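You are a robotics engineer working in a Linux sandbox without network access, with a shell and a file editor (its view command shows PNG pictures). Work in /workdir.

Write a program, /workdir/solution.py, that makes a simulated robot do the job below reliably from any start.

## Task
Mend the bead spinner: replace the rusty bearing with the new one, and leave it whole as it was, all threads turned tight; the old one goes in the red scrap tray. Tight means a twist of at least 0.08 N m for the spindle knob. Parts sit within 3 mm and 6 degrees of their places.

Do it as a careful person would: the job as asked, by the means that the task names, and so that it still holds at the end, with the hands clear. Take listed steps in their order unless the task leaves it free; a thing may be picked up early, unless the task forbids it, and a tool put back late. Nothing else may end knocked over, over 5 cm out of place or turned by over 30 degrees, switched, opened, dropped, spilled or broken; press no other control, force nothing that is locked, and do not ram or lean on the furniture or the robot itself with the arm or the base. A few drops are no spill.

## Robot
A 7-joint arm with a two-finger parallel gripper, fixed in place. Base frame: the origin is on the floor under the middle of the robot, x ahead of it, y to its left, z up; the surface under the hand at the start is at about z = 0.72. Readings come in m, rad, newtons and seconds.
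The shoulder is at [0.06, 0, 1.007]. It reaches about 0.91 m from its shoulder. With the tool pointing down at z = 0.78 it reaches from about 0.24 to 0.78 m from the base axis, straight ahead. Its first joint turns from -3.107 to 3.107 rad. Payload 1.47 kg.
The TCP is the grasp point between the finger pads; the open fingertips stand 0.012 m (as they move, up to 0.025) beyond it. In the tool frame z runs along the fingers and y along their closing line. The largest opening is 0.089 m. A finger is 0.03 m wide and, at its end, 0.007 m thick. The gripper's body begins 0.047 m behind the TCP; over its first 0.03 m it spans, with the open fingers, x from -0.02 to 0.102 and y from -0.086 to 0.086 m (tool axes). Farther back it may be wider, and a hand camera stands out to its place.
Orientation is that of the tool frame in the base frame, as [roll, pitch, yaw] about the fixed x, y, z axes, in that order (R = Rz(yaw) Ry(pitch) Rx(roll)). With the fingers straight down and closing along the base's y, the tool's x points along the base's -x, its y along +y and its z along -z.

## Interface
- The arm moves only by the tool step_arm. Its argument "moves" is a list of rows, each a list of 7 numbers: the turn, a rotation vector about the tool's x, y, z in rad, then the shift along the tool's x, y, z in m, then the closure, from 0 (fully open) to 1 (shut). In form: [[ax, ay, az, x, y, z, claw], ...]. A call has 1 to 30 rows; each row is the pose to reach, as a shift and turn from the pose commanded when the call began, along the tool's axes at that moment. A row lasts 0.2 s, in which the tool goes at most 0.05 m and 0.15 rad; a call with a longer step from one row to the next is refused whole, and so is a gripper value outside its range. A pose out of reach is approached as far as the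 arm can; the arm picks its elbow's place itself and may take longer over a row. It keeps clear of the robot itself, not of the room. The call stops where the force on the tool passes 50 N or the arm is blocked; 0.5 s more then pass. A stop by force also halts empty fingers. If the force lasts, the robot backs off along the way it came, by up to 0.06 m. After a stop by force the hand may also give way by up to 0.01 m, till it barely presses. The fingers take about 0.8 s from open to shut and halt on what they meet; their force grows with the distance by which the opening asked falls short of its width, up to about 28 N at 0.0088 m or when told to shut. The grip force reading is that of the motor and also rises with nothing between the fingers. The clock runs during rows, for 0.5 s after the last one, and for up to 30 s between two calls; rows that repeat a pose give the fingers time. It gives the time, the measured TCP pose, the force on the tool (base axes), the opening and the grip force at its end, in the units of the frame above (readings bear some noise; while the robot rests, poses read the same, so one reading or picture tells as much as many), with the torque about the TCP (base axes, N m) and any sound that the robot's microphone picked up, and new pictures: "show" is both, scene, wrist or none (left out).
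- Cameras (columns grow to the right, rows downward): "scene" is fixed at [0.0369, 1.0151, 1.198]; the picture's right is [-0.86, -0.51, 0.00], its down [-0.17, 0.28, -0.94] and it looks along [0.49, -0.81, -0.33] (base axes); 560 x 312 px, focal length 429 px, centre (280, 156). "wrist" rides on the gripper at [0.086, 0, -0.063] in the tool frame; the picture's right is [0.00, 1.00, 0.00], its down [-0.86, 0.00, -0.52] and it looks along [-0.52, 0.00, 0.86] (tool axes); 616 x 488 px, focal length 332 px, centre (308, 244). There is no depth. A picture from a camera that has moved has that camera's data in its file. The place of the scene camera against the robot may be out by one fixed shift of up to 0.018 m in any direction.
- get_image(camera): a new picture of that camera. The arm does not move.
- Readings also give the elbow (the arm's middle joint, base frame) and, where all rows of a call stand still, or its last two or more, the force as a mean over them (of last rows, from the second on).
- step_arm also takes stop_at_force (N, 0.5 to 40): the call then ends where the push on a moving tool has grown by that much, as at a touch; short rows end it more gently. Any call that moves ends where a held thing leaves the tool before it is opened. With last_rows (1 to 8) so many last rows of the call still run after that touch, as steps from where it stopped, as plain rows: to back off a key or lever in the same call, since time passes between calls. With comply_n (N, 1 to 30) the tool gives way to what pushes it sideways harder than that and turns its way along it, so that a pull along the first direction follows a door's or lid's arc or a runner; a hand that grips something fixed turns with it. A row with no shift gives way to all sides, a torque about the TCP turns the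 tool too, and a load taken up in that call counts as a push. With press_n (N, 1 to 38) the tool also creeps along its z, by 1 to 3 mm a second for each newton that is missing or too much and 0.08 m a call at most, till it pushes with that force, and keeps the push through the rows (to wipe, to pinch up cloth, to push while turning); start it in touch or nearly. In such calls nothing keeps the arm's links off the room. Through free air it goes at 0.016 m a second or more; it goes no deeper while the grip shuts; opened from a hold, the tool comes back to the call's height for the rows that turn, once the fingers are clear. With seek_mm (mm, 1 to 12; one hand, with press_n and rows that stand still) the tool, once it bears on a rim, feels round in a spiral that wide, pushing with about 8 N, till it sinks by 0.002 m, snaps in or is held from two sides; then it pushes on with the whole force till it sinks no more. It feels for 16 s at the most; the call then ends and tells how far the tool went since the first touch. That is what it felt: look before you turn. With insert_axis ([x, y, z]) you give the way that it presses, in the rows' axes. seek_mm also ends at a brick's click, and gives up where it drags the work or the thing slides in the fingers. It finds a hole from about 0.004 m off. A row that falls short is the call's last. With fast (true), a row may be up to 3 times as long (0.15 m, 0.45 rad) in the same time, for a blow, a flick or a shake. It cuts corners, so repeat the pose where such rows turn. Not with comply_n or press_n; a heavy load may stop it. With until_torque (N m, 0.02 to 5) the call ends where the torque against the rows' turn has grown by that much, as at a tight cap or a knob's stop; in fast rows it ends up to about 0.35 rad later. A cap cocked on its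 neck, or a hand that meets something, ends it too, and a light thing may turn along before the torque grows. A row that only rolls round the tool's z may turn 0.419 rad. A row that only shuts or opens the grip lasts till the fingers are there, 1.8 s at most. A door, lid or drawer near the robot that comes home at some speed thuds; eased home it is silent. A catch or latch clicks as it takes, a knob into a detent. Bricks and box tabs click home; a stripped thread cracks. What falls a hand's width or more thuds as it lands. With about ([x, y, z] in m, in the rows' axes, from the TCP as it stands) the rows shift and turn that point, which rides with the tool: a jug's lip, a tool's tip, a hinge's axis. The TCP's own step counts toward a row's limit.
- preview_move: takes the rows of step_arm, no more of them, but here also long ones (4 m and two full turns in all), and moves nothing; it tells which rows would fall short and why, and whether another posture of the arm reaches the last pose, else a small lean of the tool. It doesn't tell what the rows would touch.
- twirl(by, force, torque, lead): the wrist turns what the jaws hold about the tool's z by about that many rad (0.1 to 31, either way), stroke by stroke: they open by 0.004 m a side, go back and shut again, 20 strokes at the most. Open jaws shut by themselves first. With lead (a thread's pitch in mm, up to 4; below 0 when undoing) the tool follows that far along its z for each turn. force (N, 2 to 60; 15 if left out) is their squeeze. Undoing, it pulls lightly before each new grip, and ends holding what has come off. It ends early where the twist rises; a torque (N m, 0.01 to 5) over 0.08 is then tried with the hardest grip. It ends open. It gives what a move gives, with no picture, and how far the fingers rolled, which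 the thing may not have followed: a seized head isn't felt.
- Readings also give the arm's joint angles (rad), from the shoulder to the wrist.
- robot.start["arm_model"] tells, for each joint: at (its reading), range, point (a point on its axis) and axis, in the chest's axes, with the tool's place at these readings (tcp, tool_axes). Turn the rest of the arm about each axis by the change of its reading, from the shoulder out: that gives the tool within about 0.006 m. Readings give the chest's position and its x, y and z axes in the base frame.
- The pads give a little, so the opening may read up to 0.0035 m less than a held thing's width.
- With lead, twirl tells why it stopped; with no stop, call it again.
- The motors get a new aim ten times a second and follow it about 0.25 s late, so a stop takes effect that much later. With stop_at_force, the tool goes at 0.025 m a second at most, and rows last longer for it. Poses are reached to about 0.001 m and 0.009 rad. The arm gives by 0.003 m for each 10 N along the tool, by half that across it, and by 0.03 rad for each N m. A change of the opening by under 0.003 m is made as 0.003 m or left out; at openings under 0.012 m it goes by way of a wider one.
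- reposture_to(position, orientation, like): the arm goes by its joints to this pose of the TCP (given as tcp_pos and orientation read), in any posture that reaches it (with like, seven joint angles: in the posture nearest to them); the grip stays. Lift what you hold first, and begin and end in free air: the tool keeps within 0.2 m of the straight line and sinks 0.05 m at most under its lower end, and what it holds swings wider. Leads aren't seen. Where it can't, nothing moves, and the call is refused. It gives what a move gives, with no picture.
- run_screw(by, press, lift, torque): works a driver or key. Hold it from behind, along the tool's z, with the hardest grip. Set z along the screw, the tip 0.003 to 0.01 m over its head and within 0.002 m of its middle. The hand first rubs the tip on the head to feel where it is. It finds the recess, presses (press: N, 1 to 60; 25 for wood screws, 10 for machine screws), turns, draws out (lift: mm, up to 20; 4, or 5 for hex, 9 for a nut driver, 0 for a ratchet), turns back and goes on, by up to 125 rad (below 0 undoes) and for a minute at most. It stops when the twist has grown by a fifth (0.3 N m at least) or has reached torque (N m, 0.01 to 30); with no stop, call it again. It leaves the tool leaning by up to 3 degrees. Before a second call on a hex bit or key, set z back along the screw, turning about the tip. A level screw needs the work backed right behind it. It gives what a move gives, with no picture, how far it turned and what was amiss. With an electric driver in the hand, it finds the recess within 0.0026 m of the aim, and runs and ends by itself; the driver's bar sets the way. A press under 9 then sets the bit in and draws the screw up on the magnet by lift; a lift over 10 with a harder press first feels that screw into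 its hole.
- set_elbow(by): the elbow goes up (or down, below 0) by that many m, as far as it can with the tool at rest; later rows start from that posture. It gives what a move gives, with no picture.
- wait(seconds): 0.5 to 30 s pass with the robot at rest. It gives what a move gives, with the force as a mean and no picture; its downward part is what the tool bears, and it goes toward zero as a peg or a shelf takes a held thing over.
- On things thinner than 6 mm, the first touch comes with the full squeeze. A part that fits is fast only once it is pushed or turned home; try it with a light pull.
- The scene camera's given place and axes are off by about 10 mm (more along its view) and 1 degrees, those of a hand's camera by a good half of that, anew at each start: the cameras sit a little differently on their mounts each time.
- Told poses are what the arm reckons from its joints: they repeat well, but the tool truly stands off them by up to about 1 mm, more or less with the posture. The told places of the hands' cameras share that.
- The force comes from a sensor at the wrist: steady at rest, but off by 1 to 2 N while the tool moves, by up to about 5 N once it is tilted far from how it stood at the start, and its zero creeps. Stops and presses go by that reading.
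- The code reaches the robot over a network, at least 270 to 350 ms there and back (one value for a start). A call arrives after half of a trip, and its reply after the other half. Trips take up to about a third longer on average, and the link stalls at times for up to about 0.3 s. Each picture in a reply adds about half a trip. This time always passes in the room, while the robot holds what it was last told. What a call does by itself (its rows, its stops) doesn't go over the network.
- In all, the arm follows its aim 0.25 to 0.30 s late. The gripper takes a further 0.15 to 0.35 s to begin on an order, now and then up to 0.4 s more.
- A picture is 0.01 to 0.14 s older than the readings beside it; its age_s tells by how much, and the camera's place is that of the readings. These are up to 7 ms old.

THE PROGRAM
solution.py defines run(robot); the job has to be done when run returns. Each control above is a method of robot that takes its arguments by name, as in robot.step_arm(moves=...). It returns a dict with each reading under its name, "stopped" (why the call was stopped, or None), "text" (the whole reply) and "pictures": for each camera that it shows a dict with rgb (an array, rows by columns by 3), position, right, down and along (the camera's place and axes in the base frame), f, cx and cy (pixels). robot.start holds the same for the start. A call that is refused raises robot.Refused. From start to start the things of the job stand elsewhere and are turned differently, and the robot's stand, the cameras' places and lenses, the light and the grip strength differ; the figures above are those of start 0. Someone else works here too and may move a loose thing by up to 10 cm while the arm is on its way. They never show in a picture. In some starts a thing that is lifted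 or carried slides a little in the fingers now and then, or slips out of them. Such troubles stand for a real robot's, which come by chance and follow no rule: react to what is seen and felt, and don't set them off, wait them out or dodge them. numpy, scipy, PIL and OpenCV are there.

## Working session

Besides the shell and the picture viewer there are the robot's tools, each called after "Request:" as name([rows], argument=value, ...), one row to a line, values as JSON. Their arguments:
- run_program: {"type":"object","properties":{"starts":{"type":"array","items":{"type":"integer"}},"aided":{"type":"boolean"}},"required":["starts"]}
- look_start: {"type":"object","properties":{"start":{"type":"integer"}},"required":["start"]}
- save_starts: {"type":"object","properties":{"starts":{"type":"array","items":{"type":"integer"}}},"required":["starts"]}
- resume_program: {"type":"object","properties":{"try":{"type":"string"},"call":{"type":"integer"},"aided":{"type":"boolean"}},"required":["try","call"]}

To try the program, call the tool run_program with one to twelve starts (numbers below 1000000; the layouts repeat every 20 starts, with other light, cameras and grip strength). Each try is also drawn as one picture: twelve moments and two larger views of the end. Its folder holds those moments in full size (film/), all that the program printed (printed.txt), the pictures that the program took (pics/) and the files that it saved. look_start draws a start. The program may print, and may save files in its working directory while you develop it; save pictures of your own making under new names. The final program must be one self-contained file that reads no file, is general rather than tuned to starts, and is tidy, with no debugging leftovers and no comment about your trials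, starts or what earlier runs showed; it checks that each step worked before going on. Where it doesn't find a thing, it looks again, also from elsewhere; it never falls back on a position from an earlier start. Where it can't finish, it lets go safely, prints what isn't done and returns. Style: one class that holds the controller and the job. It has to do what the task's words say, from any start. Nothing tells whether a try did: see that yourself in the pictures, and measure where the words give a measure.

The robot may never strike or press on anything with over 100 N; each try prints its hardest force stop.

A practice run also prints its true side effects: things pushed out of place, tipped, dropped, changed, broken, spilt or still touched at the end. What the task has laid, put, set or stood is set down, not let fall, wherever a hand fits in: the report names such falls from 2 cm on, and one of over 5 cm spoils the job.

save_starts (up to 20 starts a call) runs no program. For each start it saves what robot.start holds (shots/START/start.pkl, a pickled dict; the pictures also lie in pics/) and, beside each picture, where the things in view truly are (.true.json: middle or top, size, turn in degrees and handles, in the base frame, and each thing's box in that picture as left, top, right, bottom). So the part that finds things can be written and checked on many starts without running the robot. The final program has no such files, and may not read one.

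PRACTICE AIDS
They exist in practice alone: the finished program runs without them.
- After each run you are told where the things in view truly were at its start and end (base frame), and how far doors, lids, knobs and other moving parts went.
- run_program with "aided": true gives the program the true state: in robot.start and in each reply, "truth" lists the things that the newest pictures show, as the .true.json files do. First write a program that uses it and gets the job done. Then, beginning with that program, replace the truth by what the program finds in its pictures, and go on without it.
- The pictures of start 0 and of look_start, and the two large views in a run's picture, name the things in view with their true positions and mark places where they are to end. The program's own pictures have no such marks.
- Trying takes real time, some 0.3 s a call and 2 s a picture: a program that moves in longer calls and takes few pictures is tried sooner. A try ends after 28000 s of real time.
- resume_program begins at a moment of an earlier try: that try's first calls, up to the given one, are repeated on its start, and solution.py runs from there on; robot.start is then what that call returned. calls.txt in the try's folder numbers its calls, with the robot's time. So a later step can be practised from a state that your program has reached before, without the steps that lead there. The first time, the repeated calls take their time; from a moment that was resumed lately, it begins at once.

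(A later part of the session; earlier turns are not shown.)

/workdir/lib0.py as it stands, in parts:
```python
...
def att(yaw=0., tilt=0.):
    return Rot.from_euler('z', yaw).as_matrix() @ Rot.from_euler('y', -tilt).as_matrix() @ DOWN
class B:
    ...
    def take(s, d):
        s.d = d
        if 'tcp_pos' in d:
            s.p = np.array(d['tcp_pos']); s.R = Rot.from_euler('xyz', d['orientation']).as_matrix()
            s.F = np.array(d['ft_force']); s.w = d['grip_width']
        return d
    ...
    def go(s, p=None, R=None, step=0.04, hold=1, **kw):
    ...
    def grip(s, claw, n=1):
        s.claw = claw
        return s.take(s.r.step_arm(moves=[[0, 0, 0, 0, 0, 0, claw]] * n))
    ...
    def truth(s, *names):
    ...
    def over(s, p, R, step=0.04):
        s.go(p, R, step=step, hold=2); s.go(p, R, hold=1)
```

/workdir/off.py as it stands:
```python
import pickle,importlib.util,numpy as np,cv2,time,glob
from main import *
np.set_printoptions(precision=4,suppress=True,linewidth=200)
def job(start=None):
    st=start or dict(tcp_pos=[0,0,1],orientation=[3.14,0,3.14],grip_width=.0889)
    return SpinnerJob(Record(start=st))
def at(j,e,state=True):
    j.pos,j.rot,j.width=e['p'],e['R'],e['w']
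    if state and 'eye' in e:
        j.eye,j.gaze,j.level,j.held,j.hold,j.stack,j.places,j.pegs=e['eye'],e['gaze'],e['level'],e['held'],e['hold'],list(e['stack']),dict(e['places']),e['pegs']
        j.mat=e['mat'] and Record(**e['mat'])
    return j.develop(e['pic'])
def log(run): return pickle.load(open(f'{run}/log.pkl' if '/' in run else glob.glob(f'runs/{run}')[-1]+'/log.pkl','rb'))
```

```bash
cd /workdir
cut -c1-190 runs/014_start1/printed.txt | head -70; echo; sed -n 55,82p runs/014_start1/calls.txt | cut -c1-200
```

```text
   0.0 #1  > find_board
   3.0 #4  > calibrate
  24.6 #16  < calibrate True w 0.0888 T [0.02, 0.02, -0.02]
  24.6 #16  eye [ 0.0861  0.0028 -0.0701] level 0.7440811172654465 pegs [ 0.3045  0.0239  0.748   0.3049 -0.0556  0.7481]
  31.6 #20  > search foot tray new bearing
  34.5 #23   pic 8 detect foot 0.33 [0.4343 0.1635 0.7441] err [-0.7 -0.5  0.1] cpu 0.1 q [ 0.8 -0.2 -0.4  1.9  0.1  1.8 -2.7]
  34.5 #23   pic 8 detect tray 0.33 [0.4454 0.364  0.7441] err [0.4 0.  0.1] cpu 0.0 q [ 0.8 -0.2 -0.4  1.9  0.1  1.8 -2.7]
  34.5 #23   pic 8 detect new bearing 0.33 [0.3041 0.3038 0.7441] err [-0.9 -0.2 -3.4] cpu 0.4 q [ 0.8 -0.2 -0.4  1.9  0.1  1.8 -2.7]
  34.5 #23  > draw_off knob
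  40.7 #26   pic 9 detect foot 0.01 [0.4345 0.1641 0.7441] err [-0.5  0.1  0.1] cpu 0.0 q [ 0.6 -0.1 -0.2  2.4 -0.   0.9 -1.1]
  40.7 #26   > clamp knob
 116.1 #31   HOLD knob true-believed [-1.9 -0.2 -0.8] tilt 0 z 0.869 w 0.0335
 116.1 #31   rolled -14.137 z 0.8862 w 0.0335 T [0.03, -0.05, -0.01]
 122.2 #36   pic 10 detect foot 0.01 [0.4345 0.164  0.7441] err [-0.5 -0.   0.1] cpu 0.0 q [ 0.3 -0.1  0.1  2.3  0.   0.9 -1.2]
 122.2 #36   > clamp knob
 205.1 #41   HOLD knob true-believed [-0.4 -0.1 -0.5] tilt 0 z 0.872 w 0.0328
 205.1 #41   rolled -17.279 z 0.8894 w 0.0328 T [0.01, -0.02, -0.01]
 211.8 #46   pic 11 detect foot 0.01 [0.4345 0.1639 0.7441] err [-0.5 -0.1  0.1] cpu 0.0 q [ 0.3 -0.1  0.2  2.3  0.   0.9 -1.2]
 211.8 #46   > clamp knob
 250.9 #51   HOLD knob true-believed [ 0.5  0.3 -1.7] tilt 0 z 0.878 w 0.0216
 250.9 #51   stop it has come off its thread and is still held z 0.895 F [-0.1, 0.1, -0.4]
 250.9 #51   rolled -7.854 z 0.895 w 0.0216 T [-0.03, -0.03, -0.01]
 252.6 #52   !! HOLD knob true-believed [-0.6 -0.3 22.8] tilt 0 z 0.873 w 0.0148
 253.3 #53   stop stopped in row 1: the held thing left the tool; the commanded pose is  z 0.9135 F [-0.1, 0.0, -0.7]
 256.8 #55  < draw_off knob False w 0.032 T [0.02, -0.05, -0.01]
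 256.8 #55  > draw_off knob
 261.6 #58   pic 12 detect foot 0.01 [0.4344 0.164  0.7441] err [-0.6 -0.   0.1] cpu 0.0 q [ 0.2 -0.1  0.2  2.4  0.   0.9 -1.2]
 261.6 #58   > clamp knob
 336.7 #63   HOLD knob true-believed [ 0.1 -0.  -4.9] tilt 0 z 0.873 w 0.0324
 336.7 #63   rolled -14.137 z 0.8863 w 0.0324 T [-0.03, 0.0, -0.01]
 343.3 #68   pic 13 detect foot 0.01 [0.4342 0.1641 0.7441] err [-0.8  0.1  0.1] cpu 0.0 q [ 0.2 -0.1  0.2  2.4  0.   0.9 -1.2]
 343.3 #68   > clamp knob
 391.6 #73   !! TRUE bowl moved [0.435 0.164 0.806] -> [0.43  0.162 0.806] tilt 0 yaw -23.0
 391.6 #73   !! TRUE sleeve moved [0.435 0.164 0.842] -> [0.43  0.162 0.842] tilt 0 yaw -23.0
 391.6 #73   !! TRUE foot moved [0.435 0.164 0.806] -> [0.43  0.163 0.806] tilt 0 yaw -21.0
 391.6 #73   HOLD knob true-believed [-6.6  0.2 -2.4] tilt 1 z 0.878 w 0.0216
 391.6 #73   stop it has come off its thread and is still held z 0.894 F [-0.2, -0.1, -0.2]
 391.6 #73   rolled -7.854 z 0.894 w 0.0216 T [0.02, -0.04, -0.02]
 395.3 #75  > park knob
 403.3 #78   stop stopped in row 8: the force on the tool passed its limit at 50 N (the  z 0.7689 F [-0.7, -0.2, 1.0]
 405.1 #79   !! HOLD knob true-believed [-5.4  0.7 -1.1] tilt 0 z 0.752 w 0.0316
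 406.8 #80  > draw_off sleeve
 413.1 #84   pic 14 detect foot 0.01 [0.4296 0.1626 0.7441] err [-0.4 -0.4  0.1] cpu 0.0 q [ 0.3 -0.2  0.2  2.3  0.   1.  -1.2]
 413.1 #84   > clamp sleeve
 424.4 #89   HOLD sleeve true-believed [-0.4  0.4  0.2] tilt 1 z 0.901 w 0.0179
 424.4 #89  > park sleeve
 432.4 #92   stop stopped in row 8: the force on the tool changed by as much as was aske z 0.7798 F [-0.8, 0.4, 2.9]
 435.6 #94  > draw_off bowl
 441.9 #98   pic 15 detect foot 0.01 [0.4298 0.1627 0.7441] err [-0.2 -0.3  0.1] cpu 0.0 q [ 0.3 -0.2  0.1  2.3  0.   1.  -1.2]
 441.9 #98   > clamp bowl
 454.8 #103   HOLD bowl true-believed [ 0.2  0.1 43.8] tilt 0 z 0.806 w 0.0081
 454.8 #103   stop stopped in row 11: the held thing left the tool; the commanded pose is z 0.8772 F [2.3, 1.1, 0.1]
Stopped: the bowl sticks on the spindle. Not done: take the bowl off; put the rusty bearing in the tray; fit the new bearing; put the bowl back; put the sleeve back; screw the knob tight.
 456.3 #104  !! HOLD bowl true-believed [ 1.4  2.  44.3] tilt 0 z 0.806 w 0.0316
 460.2 #107  END {'new bearing': ([0.305, 0.304, 0.753], 0, -90.0), 'bowl': ([0.43, 0.163, 0.806], 0, -23.0), 'sleeve': ([0.466, -0.077, 0.759], 0, -23.0), 'knob': ([0.382, -0.082, 0.752], 0

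55 260.3 s step_arm
56 261.6 s step_arm
57 262.0 s get_image
58 263.6 s step_arm
59 265.5 s step_arm
60 266.8 s step_arm
61 268.5 s step_arm
62 336.7 s twirl
63 337.9 s step_arm
64 339.6 s step_arm
65 341.5 s step_arm
66 343.3 s step_arm
67 343.7 s get_image
68 345.2 s step_arm
69 347.0 s step_arm
70 348.3 s step_arm
71 350.1 s step_arm
72 391.6 s twirl
73 393.4 s step_arm
74 395.3 s step_arm
75 398.3 s step_arm
76 400.7 s step_arm
77 403.3 s step_arm
78 405.1 s step_arm
79 406.8 s step_arm
80 408.9 s step_arm
81 411.8 s step_arm
82 413.1 s step_arm
```

```bash
cd /workdir && for s in 3 6 12; do echo == $s; cut -c1-170 runs/014_start$s/printed.txt | grep -v '!! HOLD old' | head -48 | tail -44; done
```

```text
== 3
  31.4 #20  > search foot tray new bearing
  34.3 #23   pic 8 detect foot 0.33 [0.5362 0.2137 0.745 ] err [ 1.2 -0.3  1. ] cpu 0.1 q [ 0.4  0.2  0.1  1.4  0.1  1.8 -2.7]
  34.3 #23   pic 8 detect tray 0.33 [0.5488 0.4157 0.745 ] err [3.8 1.7 1. ] cpu 0.0 q [ 0.4  0.2  0.1  1.4  0.1  1.8 -2.7]
  34.3 #23   pic 8 detect new bearing 0.33 [0.406  0.3557 0.745 ] err [ 1.   1.7 -2.5] cpu 0.3 q [ 0.4  0.2  0.1  1.4  0.1  1.8 -2.7]
  34.3 #23  > draw_off knob
  40.2 #26   pic 9 detect foot 0.01 [0.5352 0.2146 0.745 ] err [0.2 0.6 1. ] cpu 0.0 q [ 0.5  0.2 -0.   1.9  0.   1.  -1.2]
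  40.2 #26   > clamp knob
 115.2 #31   HOLD knob true-believed [ 0.3 -0.   1.9] tilt 0 z 0.869 w 0.0327
 115.2 #31   rolled -14.137 z 0.8888 w 0.0327 T [0.0, 0.0, -0.01]
 121.6 #36   pic 10 detect foot 0.01 [0.5349 0.2142 0.745 ] err [-0.1  0.2  1. ] cpu 0.0 q [ 0.2  0.2  0.3  1.9 -0.1  1.  -1.1]
 121.6 #36   > clamp knob
 201.2 #41   HOLD knob true-believed [ 0.9 -0.3  0.5] tilt 0 z 0.872 w 0.0327
 201.2 #41   rolled -17.453 z 0.8908 w 0.0327 T [-0.05, -0.03, -0.01]
 208.9 #47   pic 11 detect foot 0.01 [0.5354 0.2147 0.745 ] err [0.4 0.7 1. ] cpu 0.0 q [ 0.1  0.2  0.3  1.9 -0.1  1.  -1.1]
 208.9 #47   > clamp knob
 247.4 #52   HOLD knob true-believed [-0.2  0.  -0.1] tilt 0 z 0.879 w 0.0217
 247.4 #52   stop it has come off its thread and is still held z 0.897 F [-0.3, 0.2, -0.4]
 247.4 #52   rolled -8.029 z 0.897 w 0.0217 T [-0.03, -0.05, -0.01]
 251.1 #54  > park knob
 256.5 #56   !! HOLD knob true-believed [0.9 0.3 1.5] tilt 0 z 0.782 w 0.0217
 259.1 #57   stop stopped in row 8: the force on the tool changed by as much as was aske z 0.7715 F [-0.5, 0.2, 0.5]
 262.5 #59  > draw_off sleeve
 268.7 #63   pic 12 detect foot 0.01 [0.5352 0.2147 0.745 ] err [0.2 0.7 1. ] cpu 0.0 q [ 0.1  0.2  0.4  1.9 -0.1  1.  -1.1]
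 268.7 #63   > clamp sleeve
 280.0 #68   HOLD sleeve true-believed [ 0.2 -0.7  1. ] tilt 0 z 0.901 w 0.0179
 280.0 #68  > park sleeve
 288.0 #71   stop stopped in row 8: the force on the tool changed by as much as was aske z 0.7802 F [-1.4, 0.4, 1.8]
 291.1 #73  > draw_off bowl
 297.3 #77   pic 13 detect foot 0.01 [0.5351 0.215  0.745 ] err [0.1 1.  1. ] cpu 0.0 q [ 0.1  0.2  0.4  1.9 -0.1  1.1 -1.1]
 297.3 #77   > clamp bowl
 312.0 #82   HOLD bowl true-believed [-0.2 -0.3  1. ] tilt 0 z 0.907 w 0.022
 312.0 #82  > park bowl
 319.2 #85   stop stopped in row 8: the force on the tool changed by as much as was aske z 0.7934 F [-1.4, 0.1, 0.9]
 322.7 #87  > draw_off old bearing
 328.1 #91   pic 14 detect foot 0.01 [0.5348 0.2151 0.745 ] err [-0.2  1.1  1. ] cpu 0.0 q [ 0.3  0.3  0.4  1.8 -0.7  1.3 -1. ]
 328.1 #91   > clamp old bearing
 343.7 #96   HOLD old bearing true-believed [ 0.1 -0.1  1.3] tilt 1 z 0.891 w 0.0281
 343.7 #96  > discard old bearing
 347.2 #99   pic 15 detect tray 0.01 None  cpu 0.0 q [ 0.6  0.7  0.4  1.2 -0.8  1.5 -1.2]
 347.2 #99   pic 15 detect tray 0.12 None  cpu 0.0 q [ 0.6  0.7  0.4  1.2 -0.8  1.5 -1.2]
 347.2 #99   > search tray
 354.2 #102    !! SOUND ['heard: thud']
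 354.2 #103    pic 16 detect tray 0.33 [0.5486 0.4162 0.745 ] err [3.6 2.2 1. ] cpu 0.0 q [ 0.4  0.2  0.   1.4  0.1  1.8 -2.7]
 359.1 #106   pic 17 detect tray 0.01 None  cpu 0.0 q [ 0.8  0.7 -0.   1.2 -0.5  1.4 -1.4]
== 6
  29.8 #20  > search foot tray new bearing
  32.5 #23   pic 8 detect foot 0.33 [0.4853 0.2625 0.7456] err [ 0.3 -1.5  1.6] cpu 0.1 q [ 0.6  0.1 -0.   1.5  0.2  1.8 -2.6]
  32.5 #23   pic 8 detect tray 0.33 [0.4987 0.4628 0.7456] err [ 3.7 -1.2  1.6] cpu 0.0 q [ 0.6  0.1 -0.   1.5  0.2  1.8 -2.6]
  32.5 #23   pic 8 detect new bearing 0.33 [0.3564 0.4039 0.7456] err [ 1.4 -0.1 -1.9] cpu 0.4 q [ 0.6  0.1 -0.   1.5  0.2  1.8 -2.6]
  32.5 #23  > draw_off knob
  38.3 #26   pic 9 detect foot 0.01 [0.4852 0.2639 0.7456] err [ 0.2 -0.1  1.6] cpu 0.0 q [ 0.6  0.2 -0.   2.   0.   1.  -1. ]
  38.3 #26   > clamp knob
 115.7 #31   HOLD knob true-believed [-0.4 -0.3  0.6] tilt 0 z 0.869 w 0.0329
 115.7 #31   rolled -14.329 z 0.8875 w 0.0329 T [0.02, -0.03, 0.0]
 121.9 #36   pic 10 detect foot 0.01 [0.4853 0.2637 0.7456] err [ 0.3 -0.3  1.6] cpu 0.0 q [ 0.3  0.2  0.3  2.  -0.1  1.  -1. ]
 121.9 #36   > clamp knob
 202.0 #41   HOLD knob true-believed [-0.7 -0.5  0.7] tilt 0 z 0.872 w 0.0329
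 202.0 #41   rolled -17.453 z 0.8903 w 0.0329 T [0.04, -0.01, 0.0]
 208.2 #46   pic 11 detect foot 0.01 [0.4852 0.2639 0.7456] err [ 0.2 -0.1  1.6] cpu 0.0 q [ 0.2  0.2  0.4  2.  -0.1  1.  -1. ]
 208.2 #46   > clamp knob
 246.0 #51   HOLD knob true-believed [-0.9 -0.6  0.6] tilt 1 z 0.878 w 0.0221
 246.0 #51   stop it has come off its thread and is still held z 0.8966 F [0.0, -0.4, -0.9]
 246.0 #51   rolled -8.029 z 0.8966 w 0.0221 T [0.05, 0.0, 0.0]
 249.4 #53   !! HOLD knob true-believed [0.8 0.8 1.2] tilt 0 z 0.895 w 0.0221
 249.4 #53  > park knob
 257.3 #56   stop stopped in row 8: the force on the tool changed by as much as was aske z 0.7717 F [0.0, -0.7, -0.1]
 260.1 #58  > draw_off sleeve
 266.2 #62   pic 12 detect foot 0.01 [0.4851 0.2636 0.7456] err [ 0.1 -0.4  1.6] cpu 0.0 q [ 0.2  0.2  0.4  2.  -0.1  1.  -1. ]
 266.2 #62   > clamp sleeve
 277.0 #67   HOLD sleeve true-believed [0.9 0.2 2.1] tilt 1 z 0.901 w 0.018
 277.0 #67  > park sleeve
 284.7 #70   stop stopped in row 8: the force on the tool changed by as much as was aske z 0.7809 F [-0.8, -0.7, 1.2]
 288.2 #72  > draw_off bowl
 294.1 #76   pic 13 detect foot 0.01 [0.4853 0.2638 0.7456] err [ 0.3 -0.2  1.6] cpu 0.0 q [ 0.2  0.1  0.4  2.  -0.1  1.  -1. ]
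 294.1 #76   > clamp bowl
 308.1 #81   HOLD bowl true-believed [0.7 0.3 2. ] tilt 0 z 0.907 w 0.0221
 308.1 #81  > park bowl
 315.1 #84   stop stopped in row 8: the force on the tool changed by as much as was aske z 0.7935 F [-1.1, -0.6, 0.3]
 318.1 #86  > draw_off old bearing
 323.6 #90   pic 14 detect foot 0.01 [0.4863 0.2641 0.7456] err [1.3 0.1 1.6] cpu 0.0 q [ 0.4  0.3  0.5  1.9 -0.7  1.2 -1. ]
 323.6 #90   > clamp old bearing
 338.7 #95   HOLD old bearing true-believed [1.9 0.1 0.7] tilt 0 z 0.892 w 0.0276
 338.7 #95  > discard old bearing
 342.1 #98   pic 15 detect tray 0.01 None  cpu 0.0 q [ 0.6  0.7  0.5  1.2 -0.8  1.5 -1.2]
 342.1 #98   pic 15 detect tray 0.12 None  cpu 0.0 q [ 0.6  0.7  0.5  1.2 -0.8  1.5 -1.2]
 342.1 #98   > search tray
 349.0 #101    !! SOUND ['heard: thud']
 349.0 #102    pic 16 detect tray 0.33 [0.499  0.4629 0.7456] err [ 4.  -1.1  1.6] cpu 0.0 q [ 0.5  0.1  0.   1.5  0.2  1.8 -2.6]
 353.7 #105   pic 17 detect tray 0.01 None  cpu 0.0 q [ 0.9  0.6 -0.   1.2 -0.5  1.4 -1.3]
== 12
  30.9 #20  > search foot tray new bearing
  33.6 #23   pic 8 detect foot 0.33 [0.5347 0.3146 0.7447] err [-0.3  0.6  0.7] cpu 0.1 q [ 0.3  0.4  0.3  1.2  0.1  1.9 -2.5]
  33.6 #23   pic 8 detect tray 0.33 [0.5469 0.5156 0.7447] err [1.9 1.6 0.7] cpu 0.0 q [ 0.3  0.4  0.3  1.2  0.1  1.9 -2.5]
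  33.6 #23   pic 8 detect new bearing 0.33 [0.405  0.4556 0.7447] err [-0.   1.6 -2.8] cpu 0.3 q [ 0.3  0.4  0.3  1.2  0.1  1.9 -2.5]
  33.6 #23  > draw_off knob
  39.5 #26   pic 9 detect foot 0.01 [0.5341 0.3144 0.7447] err [-0.9  0.4  0.7] cpu 0.0 q [ 0.5  0.4  0.1  1.7 -0.   1.1 -1. ]
  39.5 #26   > clamp knob
 117.3 #31   HOLD knob true-believed [-0.7 -0.9  0.7] tilt 0 z 0.869 w 0.0329
 117.3 #31   rolled -14.504 z 0.8874 w 0.0329 T [0.05, -0.02, 0.0]
 124.7 #37   pic 10 detect foot 0.01 [0.5343 0.3144 0.7447] err [-0.7  0.4  0.7] cpu 0.0 q [ 0.3  0.4  0.3  1.7 -0.1  1.1 -0.9]
 124.7 #37   > clamp knob
 195.8 #42   HOLD knob true-believed [ 0.3 -0.9  1.7] tilt 0 z 0.871 w 0.0326
 195.8 #42   rolled -14.835 z 0.8907 w 0.0326 T [0.13, 0.04, -0.01]
 203.5 #48   pic 11 detect foot 0.01 [0.5341 0.3144 0.7447] err [-0.9  0.4  0.7] cpu 0.0 q [ 0.2  0.4  0.4  1.7 -0.2  1.1 -0.9]
 203.5 #48   > clamp knob
 244.6 #53   HOLD knob true-believed [-0.4 -1.3  0.4] tilt 0 z 0.878 w 0.0215
 244.6 #53   stop it has come off its thread and is still held z 0.8968 F [0.4, -0.4, -0.6]
 244.6 #53   rolled -8.552 z 0.8968 w 0.0215 T [0.06, 0.06, -0.01]
 248.3 #55   !! HOLD knob true-believed [-0.2  0.7  1.1] tilt 1 z 0.894 w 0.0215
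 248.3 #55  > park knob
 256.3 #58   stop stopped in row 8: the force on the tool changed by as much as was aske z 0.7716 F [0.0, -0.7, 0.3]
 259.4 #60  > draw_off sleeve
 265.7 #64   pic 12 detect foot 0.01 [0.5342 0.3143 0.7447] err [-0.8  0.3  0.7] cpu 0.0 q [ 0.2  0.4  0.4  1.7 -0.2  1.1 -0.9]
 265.7 #64   > clamp sleeve
 276.5 #69   HOLD sleeve true-believed [-0.5  0.3  1. ] tilt 0 z 0.901 w 0.0181
 276.5 #69  > park sleeve
 284.4 #72   stop stopped in row 8: the force on the tool changed by as much as was aske z 0.7794 F [-0.3, -0.6, 0.3]
 287.4 #74  > draw_off bowl
 293.4 #78   pic 13 detect foot 0.01 [0.534  0.3143 0.7447] err [-1.   0.3  0.7] cpu 0.0 q [ 0.2  0.4  0.4  1.7 -0.2  1.1 -0.9]
 293.4 #78   > clamp bowl
 307.7 #83   HOLD bowl true-believed [0.2 1.2 0.8] tilt 0 z 0.907 w 0.0218
 307.7 #83  > park bowl
 314.9 #86   stop stopped in row 8: the force on the tool changed by as much as was aske z 0.7929 F [-0.1, -0.6, -0.1]
 318.0 #88  > draw_off old bearing
 323.6 #92   pic 14 detect foot 0.01 [0.5347 0.3143 0.7447] err [-0.3  0.3  0.7] cpu 0.0 q [ 0.5  0.5  0.4  1.6 -0.8  1.3 -1. ]
 323.6 #92   > clamp old bearing
 339.6 #97   HOLD old bearing true-believed [ 1.6 -0.   2.3] tilt 2 z 0.89 w 0.0278
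 339.6 #97  > discard old bearing
 343.5 #100   pic 15 detect tray 0.01 None  cpu 0.0 q [ 0.7  0.9  0.4  0.8 -0.9  1.4 -1.7]
 343.5 #100   pic 15 detect tray 0.12 None  cpu 0.0 q [ 0.7  0.9  0.4  0.8 -0.9  1.4 -1.7]
 343.5 #100   > search tray
Stopped: it found no way there; nothing moved. Not done: put the rusty bearing in the tray; fit the new bearing; put the bowl back; put the sleeve back; screw the knob ti
 358.4 #103  stop stopped in row 24: the force on the tool changed by as much as was ask z 0.7824 F [0.2, -0.9, -0.7]
 364.7 #107  END {'new bearing': ([0.405, 0.454, 0.753], 0, -90.0), 'bowl': ([0.516, 0.17, 0.765], 0, -90.0), 'sleeve': ([0.565, 0.075, 0.759], 0, -90.0), 'knob': ([0.48,
```

View /workdir/runs/014_start1/film.png

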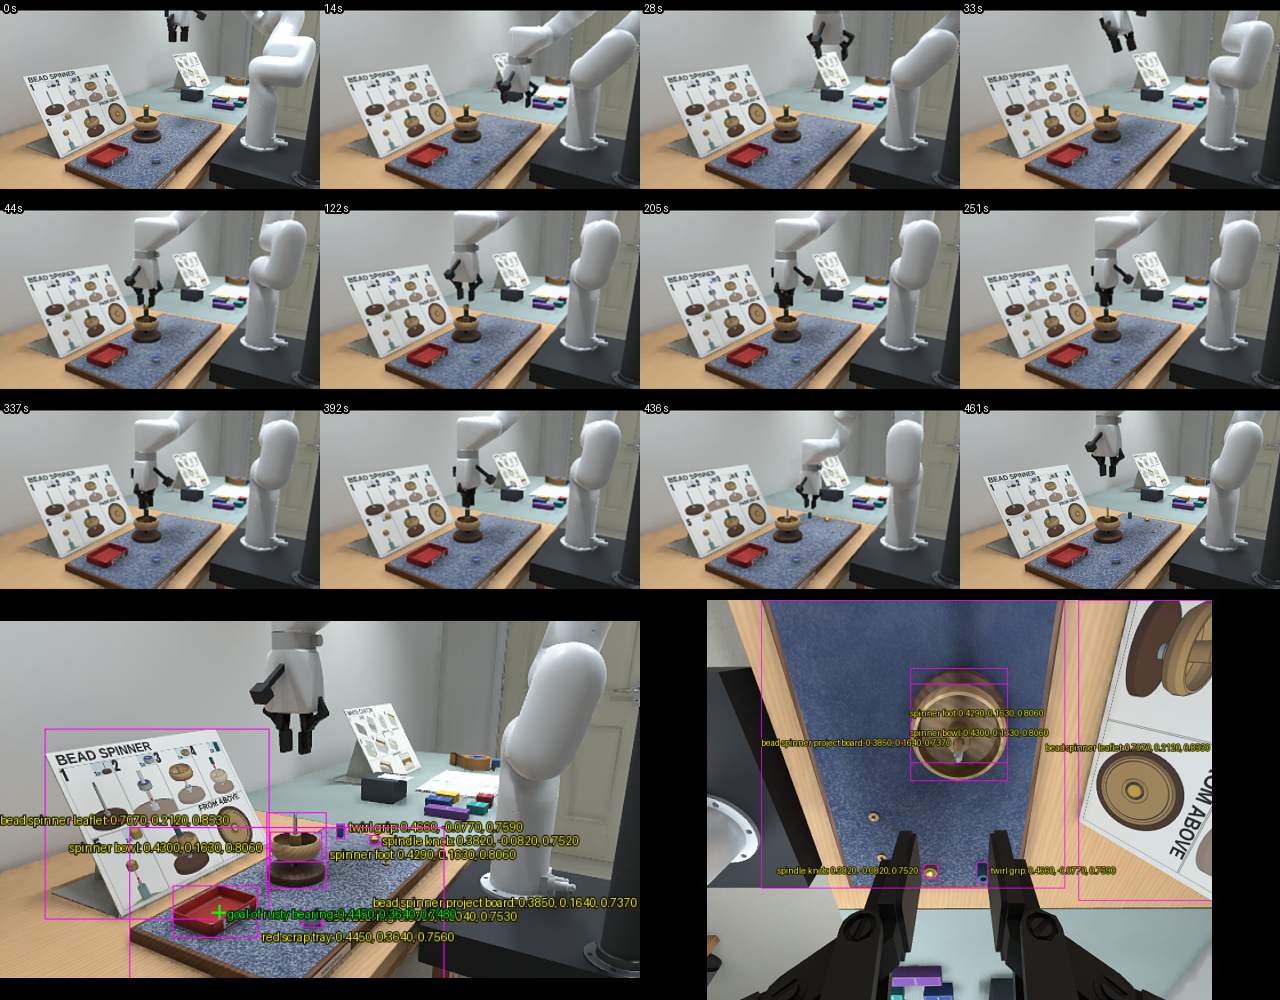

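```bash
cd /workdir && ls -la --time-style=full-iso runs/014_start*/printed.txt runs/014_start1/pics | head -12; sed -n 48,56p runs/014_start1/calls.txt; cat > e9.py <<'E'
def run(robot):
    b = B(robot); b.take(robot.wait(seconds=0.5)); Z = np.array([0, 0, 1.]); R = att(-1.57); S = np.array([0.4345, 0.164, 0])
    def tr(tag):
        T = {o['name']: o for o in b.d.get('truth') or [] if 'centre' in o}
        print(tag, 't', b.d['time_s'], b.p, 'w', b.w, 'F', b.d.get('mean force', b.F), 'T', b.d['torque'], 'j7', b.d['joint angles'][6], [(T[n]['centre'], T[n]['yaw'], T[n]['tilt']) for n in ('spindle knob', 'spinner foot') if n in T], (b.d['stopped'] or '')[:50])
    b.claw = .55; b.truth('spindle knob'); tr('begin')
    b.over(S + Z * .905, R); b.go(S + Z * .8905, R, step=.004); b.take(robot.wait(seconds=0.5)); tr('open'); b.grip(1.0); b.take(robot.wait(seconds=0.5)); tr('shut')
    for k in range(4):
        b.go(b.p + Z * .002, step=.001, hold=3); tr('pull')
    b.go(S + Z * .8905, R, step=.002, hold=3, stop_at_force=3); tr('down')
    for k in range(2):
        b.take(robot.step_arm(moves=[[0, 0, .3 * i, 0, 0, .3 * i / 6.283 * .001, 1.] for i in range(1, 6)] + [[0, 0, 1.5, 0, 0, .00024, 1.]] * 3)); tr('screw')
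    for k in range(3):
        b.go(b.p + Z * .001, step=.001, hold=3); tr('pull')
    b.go(b.p - Z * .003, step=.001, hold=3); tr('back')
    for k in range(3):
        b.take(robot.step_arm(moves=[[0, 0, -.3 * i, 0, 0, -.3 * i / 6.283 * .001, 1.] for i in range(1, 6)] + [[0, 0, -1.5, 0, 0, -.00024, 1.]] * 3)); tr('undo')
    for k in range(4):
        b.go(b.p + Z * .002, step=.001, hold=3); tr('pull')
    print(b.d['text'])
E
cat lib0.py e9.py > solution.py
```

```text
-rw-r--r-- 1 agent agent 4503 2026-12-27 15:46:17.820605667 +0000 runs/014_start1/printed.txt
-rw-r--r-- 1 agent agent 3938 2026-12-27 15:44:02.620611738 +0000 runs/014_start12/printed.txt
-rw-r--r-- 1 agent agent 7882 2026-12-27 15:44:43.376609908 +0000 runs/014_start3/printed.txt
-rw-r--r-- 1 agent agent 7323 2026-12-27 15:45:13.300608564 +0000 runs/014_start6/printed.txt

runs/014_start1/pics:
total 8820
drwxr-xr-x 2 agent agent   4096 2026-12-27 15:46:17.794534443 +0000 .
drwxr-xr-x 4 agent agent   4096 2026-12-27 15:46:34.940604898 +0000 ..
-rw-r--r-- 1 agent agent    196 1970-01-01 00:00:00.000000000 +0000 000_scene.json
-rw-r--r-- 1 agent agent 281725 1970-01-01 00:00:00.000000000 +0000 000_scene.png
-rw-r--r-- 1 agent agent    196 1970-01-01 00:00:00.000000000 +0000 000_wrist.json
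48 216.8 s step_arm
49 218.5 s step_arm
50 250.9 s twirl
51 252.6 s step_arm
52 253.3 s step_arm
53 255.1 s step_arm
54 256.8 s step_arm
55 260.3 s step_arm
56 261.6 s step_arm
```

Request:
resume_program(try="014_start1", call=54, aided=true)

```text
start 1: the program ran to its end; ended at 311 s after 27 calls; force stops 0; side effects: spinner knob is still touched; picture: runs/015_start1/film.png
truly, at the start (base frame, m): new bearing middle [0.305, 0.304, 0.753], turned -90.0 degrees; spinner bowl middle [0.435, 0.164, 0.806], turned -90.0 degrees; twirl grip middle [0.435, 0.164, 0.842], turned -90.0 degrees; spindle knob middle [0.435, 0.164, 0.867], turned -90.0 degrees; red scrap tray top [0.445, 0.364, 0.748], turned 90.0 degrees; spinner foot middle [0.435, 0.164, 0.806], turned -90.0 degrees; bead spinner project board middle [0.385, 0.164, 0.737], turned -90.0 degrees
truly, at the end (base frame, m): new bearing middle [0.305, 0.304, 0.753], turned -90.0 degrees; spinner bowl middle [0.435, 0.164, 0.806], turned -90.0 degrees; twirl grip middle [0.435, 0.164, 0.842], turned -90.0 degrees; spindle knob middle [0.435, 0.164, 0.881], turned 72.0 degrees; red scrap tray top [0.445, 0.364, 0.748], turned 90.0 degrees; spinner foot middle [0.435, 0.164, 0.806], turned -90.0 degrees; bead spinner project board middle [0.385, 0.164, 0.737], turned -90.0 degrees; red scrap tray middle [0.445, 0.364, 0.756], turned -90.0 degrees; bead spinner leaflet middle [0.707, 0.212, 0.853], turned -89.0 degrees
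 0.1638 0.89  ] w 0.0216 F [1.47, -2.1, -0.3] T [-0.05, 0.03, 0.02] j7 1.822 [([0.435, 0.164, 0.872], 174.0, 0), ([0.435, 0.164, 0.806], -90.0, 0)] 
pull t 288.5 [0.4345 0.1639 0.89  ] w 0.0216 F [2.13, -1.57, -1.98] T [-0.07, -0.03, 0.02] j7 1.824 [([0.435, 0.164, 0.872], 174.0, 0), ([0.435, 0.164, 0.806], -90.0, 0)] 
pull t 290.4 [0.4345 0.1639 0.89  ] w 0.0216 F [1.38, 0.43, -5.23] T [-0.04, 0.0, -0.01] j7 1.815 [([0.435, 0.164, 0.872], 175.0, 0), ([0.435, 0.164, 0.806], -90.0, 0)] 
pull t 292.3 [0.4344 0.1639 0.8901] w 0.0216 F [0.27, 0.53, -8.32] T [-0.05, -0.01, 0.0] j7 1.815 [([0.435, 0.164, 0.872], 175.0, 0), ([0.435, 0.164, 0.806], -90.0, 0)] 
back t 294.7 [0.4346 0.1639 0.89  ] w 0.0216 F [-1.69, -0.17, -1.27] T [-0.05, 0.05, 0.0] j7 1.817 [([0.435, 0.164, 0.872], 175.0, 0), ([0.435, 0.164, 0.806], -90.0, 0)] 
undo t 297.2 [0.435  0.1643 0.8902] w 0.0216 F [-0.09, -0.08, 0.29] T [0.0, -0.04, 0.01] j7 0.323 [([0.435, 0.164, 0.872], -100.0, 0), ([0.435, 0.164, 0.806], -90.0, 0)] 
undo t 299.7 [0.4344 0.1648 0.8903] w 0.0216 F [-0.28, 0.12, 0.18] T [0.0, -0.04, -0.01] j7 -1.162 [([0.435, 0.164, 0.873], -14.0, 0), ([0.435, 0.164, 0.806], -90.0, 0)] 
undo t 302.3 [0.4345 0.1641 0.8903] w 0.0216 F [-0.2, 0.0, 0.06] T [0.02, -0.02, -0.01] j7 -2.656 [([0.435, 0.164, 0.873], 72.0, 0), ([0.435, 0.164, 0.806], -90.0, 0)] 
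pull t 304.4 [0.4345 0.1642 0.8924] w 0.0216 F [0.0, -0.07, -0.36] T [0.02, -0.03, -0.02] j7 -2.656 [([0.435, 0.164, 0.875], 72.0, 0), ([0.435, 0.164, 0.806], -90.0, 0)] 
pull t 306.6 [0.4344 0.1641 0.894 ] w 0.0216 F [-0.37, 0.29, -0.26] T [-0.03, -0.09, 0.0] j7 -2.656 [([0.435, 0.164, 0.876], 72.0, 0), ([0.435, 0.164, 0.806], -90.0, 0)] 
pull t 308.7 [0.4343 0.1642 0.897 ] w 0.0216 F [-0.42, 0.13, -0.56] T [0.0, -0.08, -0.01] j7 -2.656 [([0.435, 0.164, 0.879], 72.0, 0), ([0.435, 0.164, 0.806], -90.0, 0)] 
pull t 310.8 [0.4342 0.1643 0.8984] w 0.0216 F [-0.38, 0.2, -0.49] T [-0.01, -0.07, -0.02] j7 -2.656 [([0.435, 0.164, 0.881], 72.0, 0), ([0.435, 0.164, 0.806], -90.0, 0)] 
time_s: 310.8
tcp_pos: [0.4342, 0.1643, 0.8984]
orientation: [-3.136, 0.005, 3.068]
ft_force: [-0.4, 0.2, -0.6]
mean force: [-0.38, 0.2, -0.49]
torque: [-0.01, -0.07, -0.02]
grip_width: 0.0216
grip_force: 28.3
joint angles: [0.323, -0.113, 0.093, 2.377, 0.005, 0.876, -2.656]
elbow: [0.0761, 0.0099, 1.3038]
joints allow a turn about the tool's z of: [5.76, -0.349]
chest position: [-0.0001, 0.0001, 1.0072]
chest axes: [[1.0, 0.0, 0.0], [0.0, 1.0, 0.0], [0.0, 0.0, 1.0]]
```

```bash
cd /workdir; cut -c1-260 $(ls -d runs/* | tail -1)/printed.txt
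```

```text
   TRUTH spindle knob {'centre': [0.435, 0.164, 0.873], 'yaw': -14.0, 'tilt': 0, 'foot_top_z': [0.864, 0.881]}
begin t 258.1 [0.434  0.164  0.9531] w 0.032 F [-0.13, -0.21, -0.13] T [0.03, -0.02, 0.0] j7 -2.73 [([0.435, 0.164, 0.873], -14.0, 0), ([0.435, 0.164, 0.806], -90.0, 0)] 
open t 267.9 [0.4351 0.1645 0.8903] w 0.04 F [-0.03, 0.23, -0.12] T [-0.04, -0.01, -0.01] j7 -1.18 [([0.435, 0.164, 0.873], -14.0, 0), ([0.435, 0.164, 0.806], -90.0, 0)] 
shut t 271.0 [0.4348 0.1645 0.8903] w 0.0216 F [-1.3, 0.22, 0.02] T [-0.02, 0.03, 0.01] j7 -1.182 [([0.435, 0.164, 0.873], -14.0, 0), ([0.435, 0.164, 0.806], -90.0, 0)] 
pull t 273.1 [0.4352 0.164  0.8924] w 0.0216 F [-0.57, 1.04, -1.24] T [0.02, -0.01, -0.01] j7 -1.182 [([0.435, 0.164, 0.875], -14.0, 0), ([0.435, 0.164, 0.806], -90.0, 0)] 
pull t 275.2 [0.4349 0.1641 0.8938] w 0.0216 F [-0.24, 0.18, -0.28] T [-0.02, -0.05, 0.0] j7 -1.182 [([0.435, 0.164, 0.876], -14.0, 0), ([0.435, 0.164, 0.806], -90.0, 0)] 
pull t 277.4 [0.4347 0.1639 0.8955] w 0.0216 F [-0.43, 0.15, -0.28] T [-0.01, -0.07, -0.01] j7 -1.182 [([0.435, 0.164, 0.878], -14.0, 0), ([0.435, 0.164, 0.806], -90.0, 0)] 
pull t 279.5 [0.4347 0.1641 0.8983] w 0.0216 F [-0.04, 0.1, -0.2] T [-0.03, 0.0, -0.02] j7 -1.183 [([0.435, 0.164, 0.881], -14.0, 0), ([0.435, 0.164, 0.806], -90.0, 0)] 
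down t 281.5 [0.4348 0.1645 0.8904] w 0.0216 F [0.22, 0.66, -0.49] T [0.0, 0.0, 0.01] j7 -1.171 [([0.435, 0.164, 0.873], -14.0, 0), ([0.435, 0.164, 0.806], -90.0, 0)] stopped in row 6: the force on the tool changed by
screw t 284.0 [0.4353 0.1641 0.8901] w 0.0216 F [0.03, -0.16, 0.34] T [-0.02, 0.0, -0.02] j7 0.319 [([0.435, 0.164, 0.872], -99.0, 0), ([0.435, 0.164, 0.806], -90.0, 0)] 
screw t 286.6 [0.4346 0.1638 0.89  ] w 0.0216 F [1.47, -2.1, -0.3] T [-0.05, 0.03, 0.02] j7 1.822 [([0.435, 0.164, 0.872], 174.0, 0), ([0.435, 0.164, 0.806], -90.0, 0)] 
pull t 288.5 [0.4345 0.1639 0.89  ] w 0.0216 F [2.13, -1.57, -1.98] T [-0.07, -0.03, 0.02] j7 1.824 [([0.435, 0.164, 0.872], 174.0, 0), ([0.435, 0.164, 0.806], -90.0, 0)] 
pull t 290.4 [0.4345 0.1639 0.89  ] w 0.0216 F [1.38, 0.43, -5.23] T [-0.04, 0.0, -0.01] j7 1.815 [([0.435, 0.164, 0.872], 175.0, 0), ([0.435, 0.164, 0.806], -90.0, 0)] 
pull t 292.3 [0.4344 0.1639 0.8901] w 0.0216 F [0.27, 0.53, -8.32] T [-0.05, -0.01, 0.0] j7 1.815 [([0.435, 0.164, 0.872], 175.0, 0), ([0.435, 0.164, 0.806], -90.0, 0)] 
back t 294.7 [0.4346 0.1639 0.89  ] w 0.0216 F [-1.69, -0.17, -1.27] T [-0.05, 0.05, 0.0] j7 1.817 [([0.435, 0.164, 0.872], 175.0, 0), ([0.435, 0.164, 0.806], -90.0, 0)] 
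undo t 297.2 [0.435  0.1643 0.8902] w 0.0216 F [-0.09, -0.08, 0.29] T [0.0, -0.04, 0.01] j7 0.323 [([0.435, 0.164, 0.872], -100.0, 0), ([0.435, 0.164, 0.806], -90.0, 0)] 
undo t 299.7 [0.4344 0.1648 0.8903] w 0.0216 F [-0.28, 0.12, 0.18] T [0.0, -0.04, -0.01] j7 -1.162 [([0.435, 0.164, 0.873], -14.0, 0), ([0.435, 0.164, 0.806], -90.0, 0)] 
undo t 302.3 [0.4345 0.1641 0.8903] w 0.0216 F [-0.2, 0.0, 0.06] T [0.02, -0.02, -0.01] j7 -2.656 [([0.435, 0.164, 0.873], 72.0, 0), ([0.435, 0.164, 0.806], -90.0, 0)] 
pull t 304.4 [0.4345 0.1642 0.8924] w 0.0216 F [0.0, -0.07, -0.36] T [0.02, -0.03, -0.02] j7 -2.656 [([0.435, 0.164, 0.875], 72.0, 0), ([0.435, 0.164, 0.806], -90.0, 0)] 
pull t 306.6 [0.4344 0.1641 0.894 ] w 0.0216 F [-0.37, 0.29, -0.26] T [-0.03, -0.09, 0.0] j7 -2.656 [([0.435, 0.164, 0.876], 72.0, 0), ([0.435, 0.164, 0.806], -90.0, 0)] 
pull t 308.7 [0.4343 0.1642 0.897 ] w 0.0216 F [-0.42, 0.13, -0.56] T [0.0, -0.08, -0.01] j7 -2.656 [([0.435, 0.164, 0.879], 72.0, 0), ([0.435, 0.164, 0.806], -90.0, 0)] 
pull t 310.8 [0.4342 0.1643 0.8984] w 0.0216 F [-0.38, 0.2, -0.49] T [-0.01, -0.07, -0.02] j7 -2.656 [([0.435, 0.164, 0.881], 72.0, 0), ([0.435, 0.164, 0.806], -90.0, 0)] 
time_s: 310.8
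tcp_pos: [0.4342, 0.1643, 0.8984]
orientation: [-3.136, 0.005, 3.068]
ft_force: [-0.4, 0.2, -0.6]
mean force: [-0.38, 0.2, -0.49]
torque: [-0.01, -0.07, -0.02]
grip_width: 0.0216
grip_force: 28.3
joint angles: [0.323, -0.113, 0.093, 2.377, 0.005, 0.876, -2.656]
elbow: [0.0761, 0.0099, 1.3038]
joints allow a turn about the tool's z of: [5.76, -0.349]
chest position: [-0.0001, 0.0001, 1.0072]
chest axes: [[1.0, 0.0, 0.0], [0.0, 1.0, 0.0], [0.0, 0.0, 1.0]]
```

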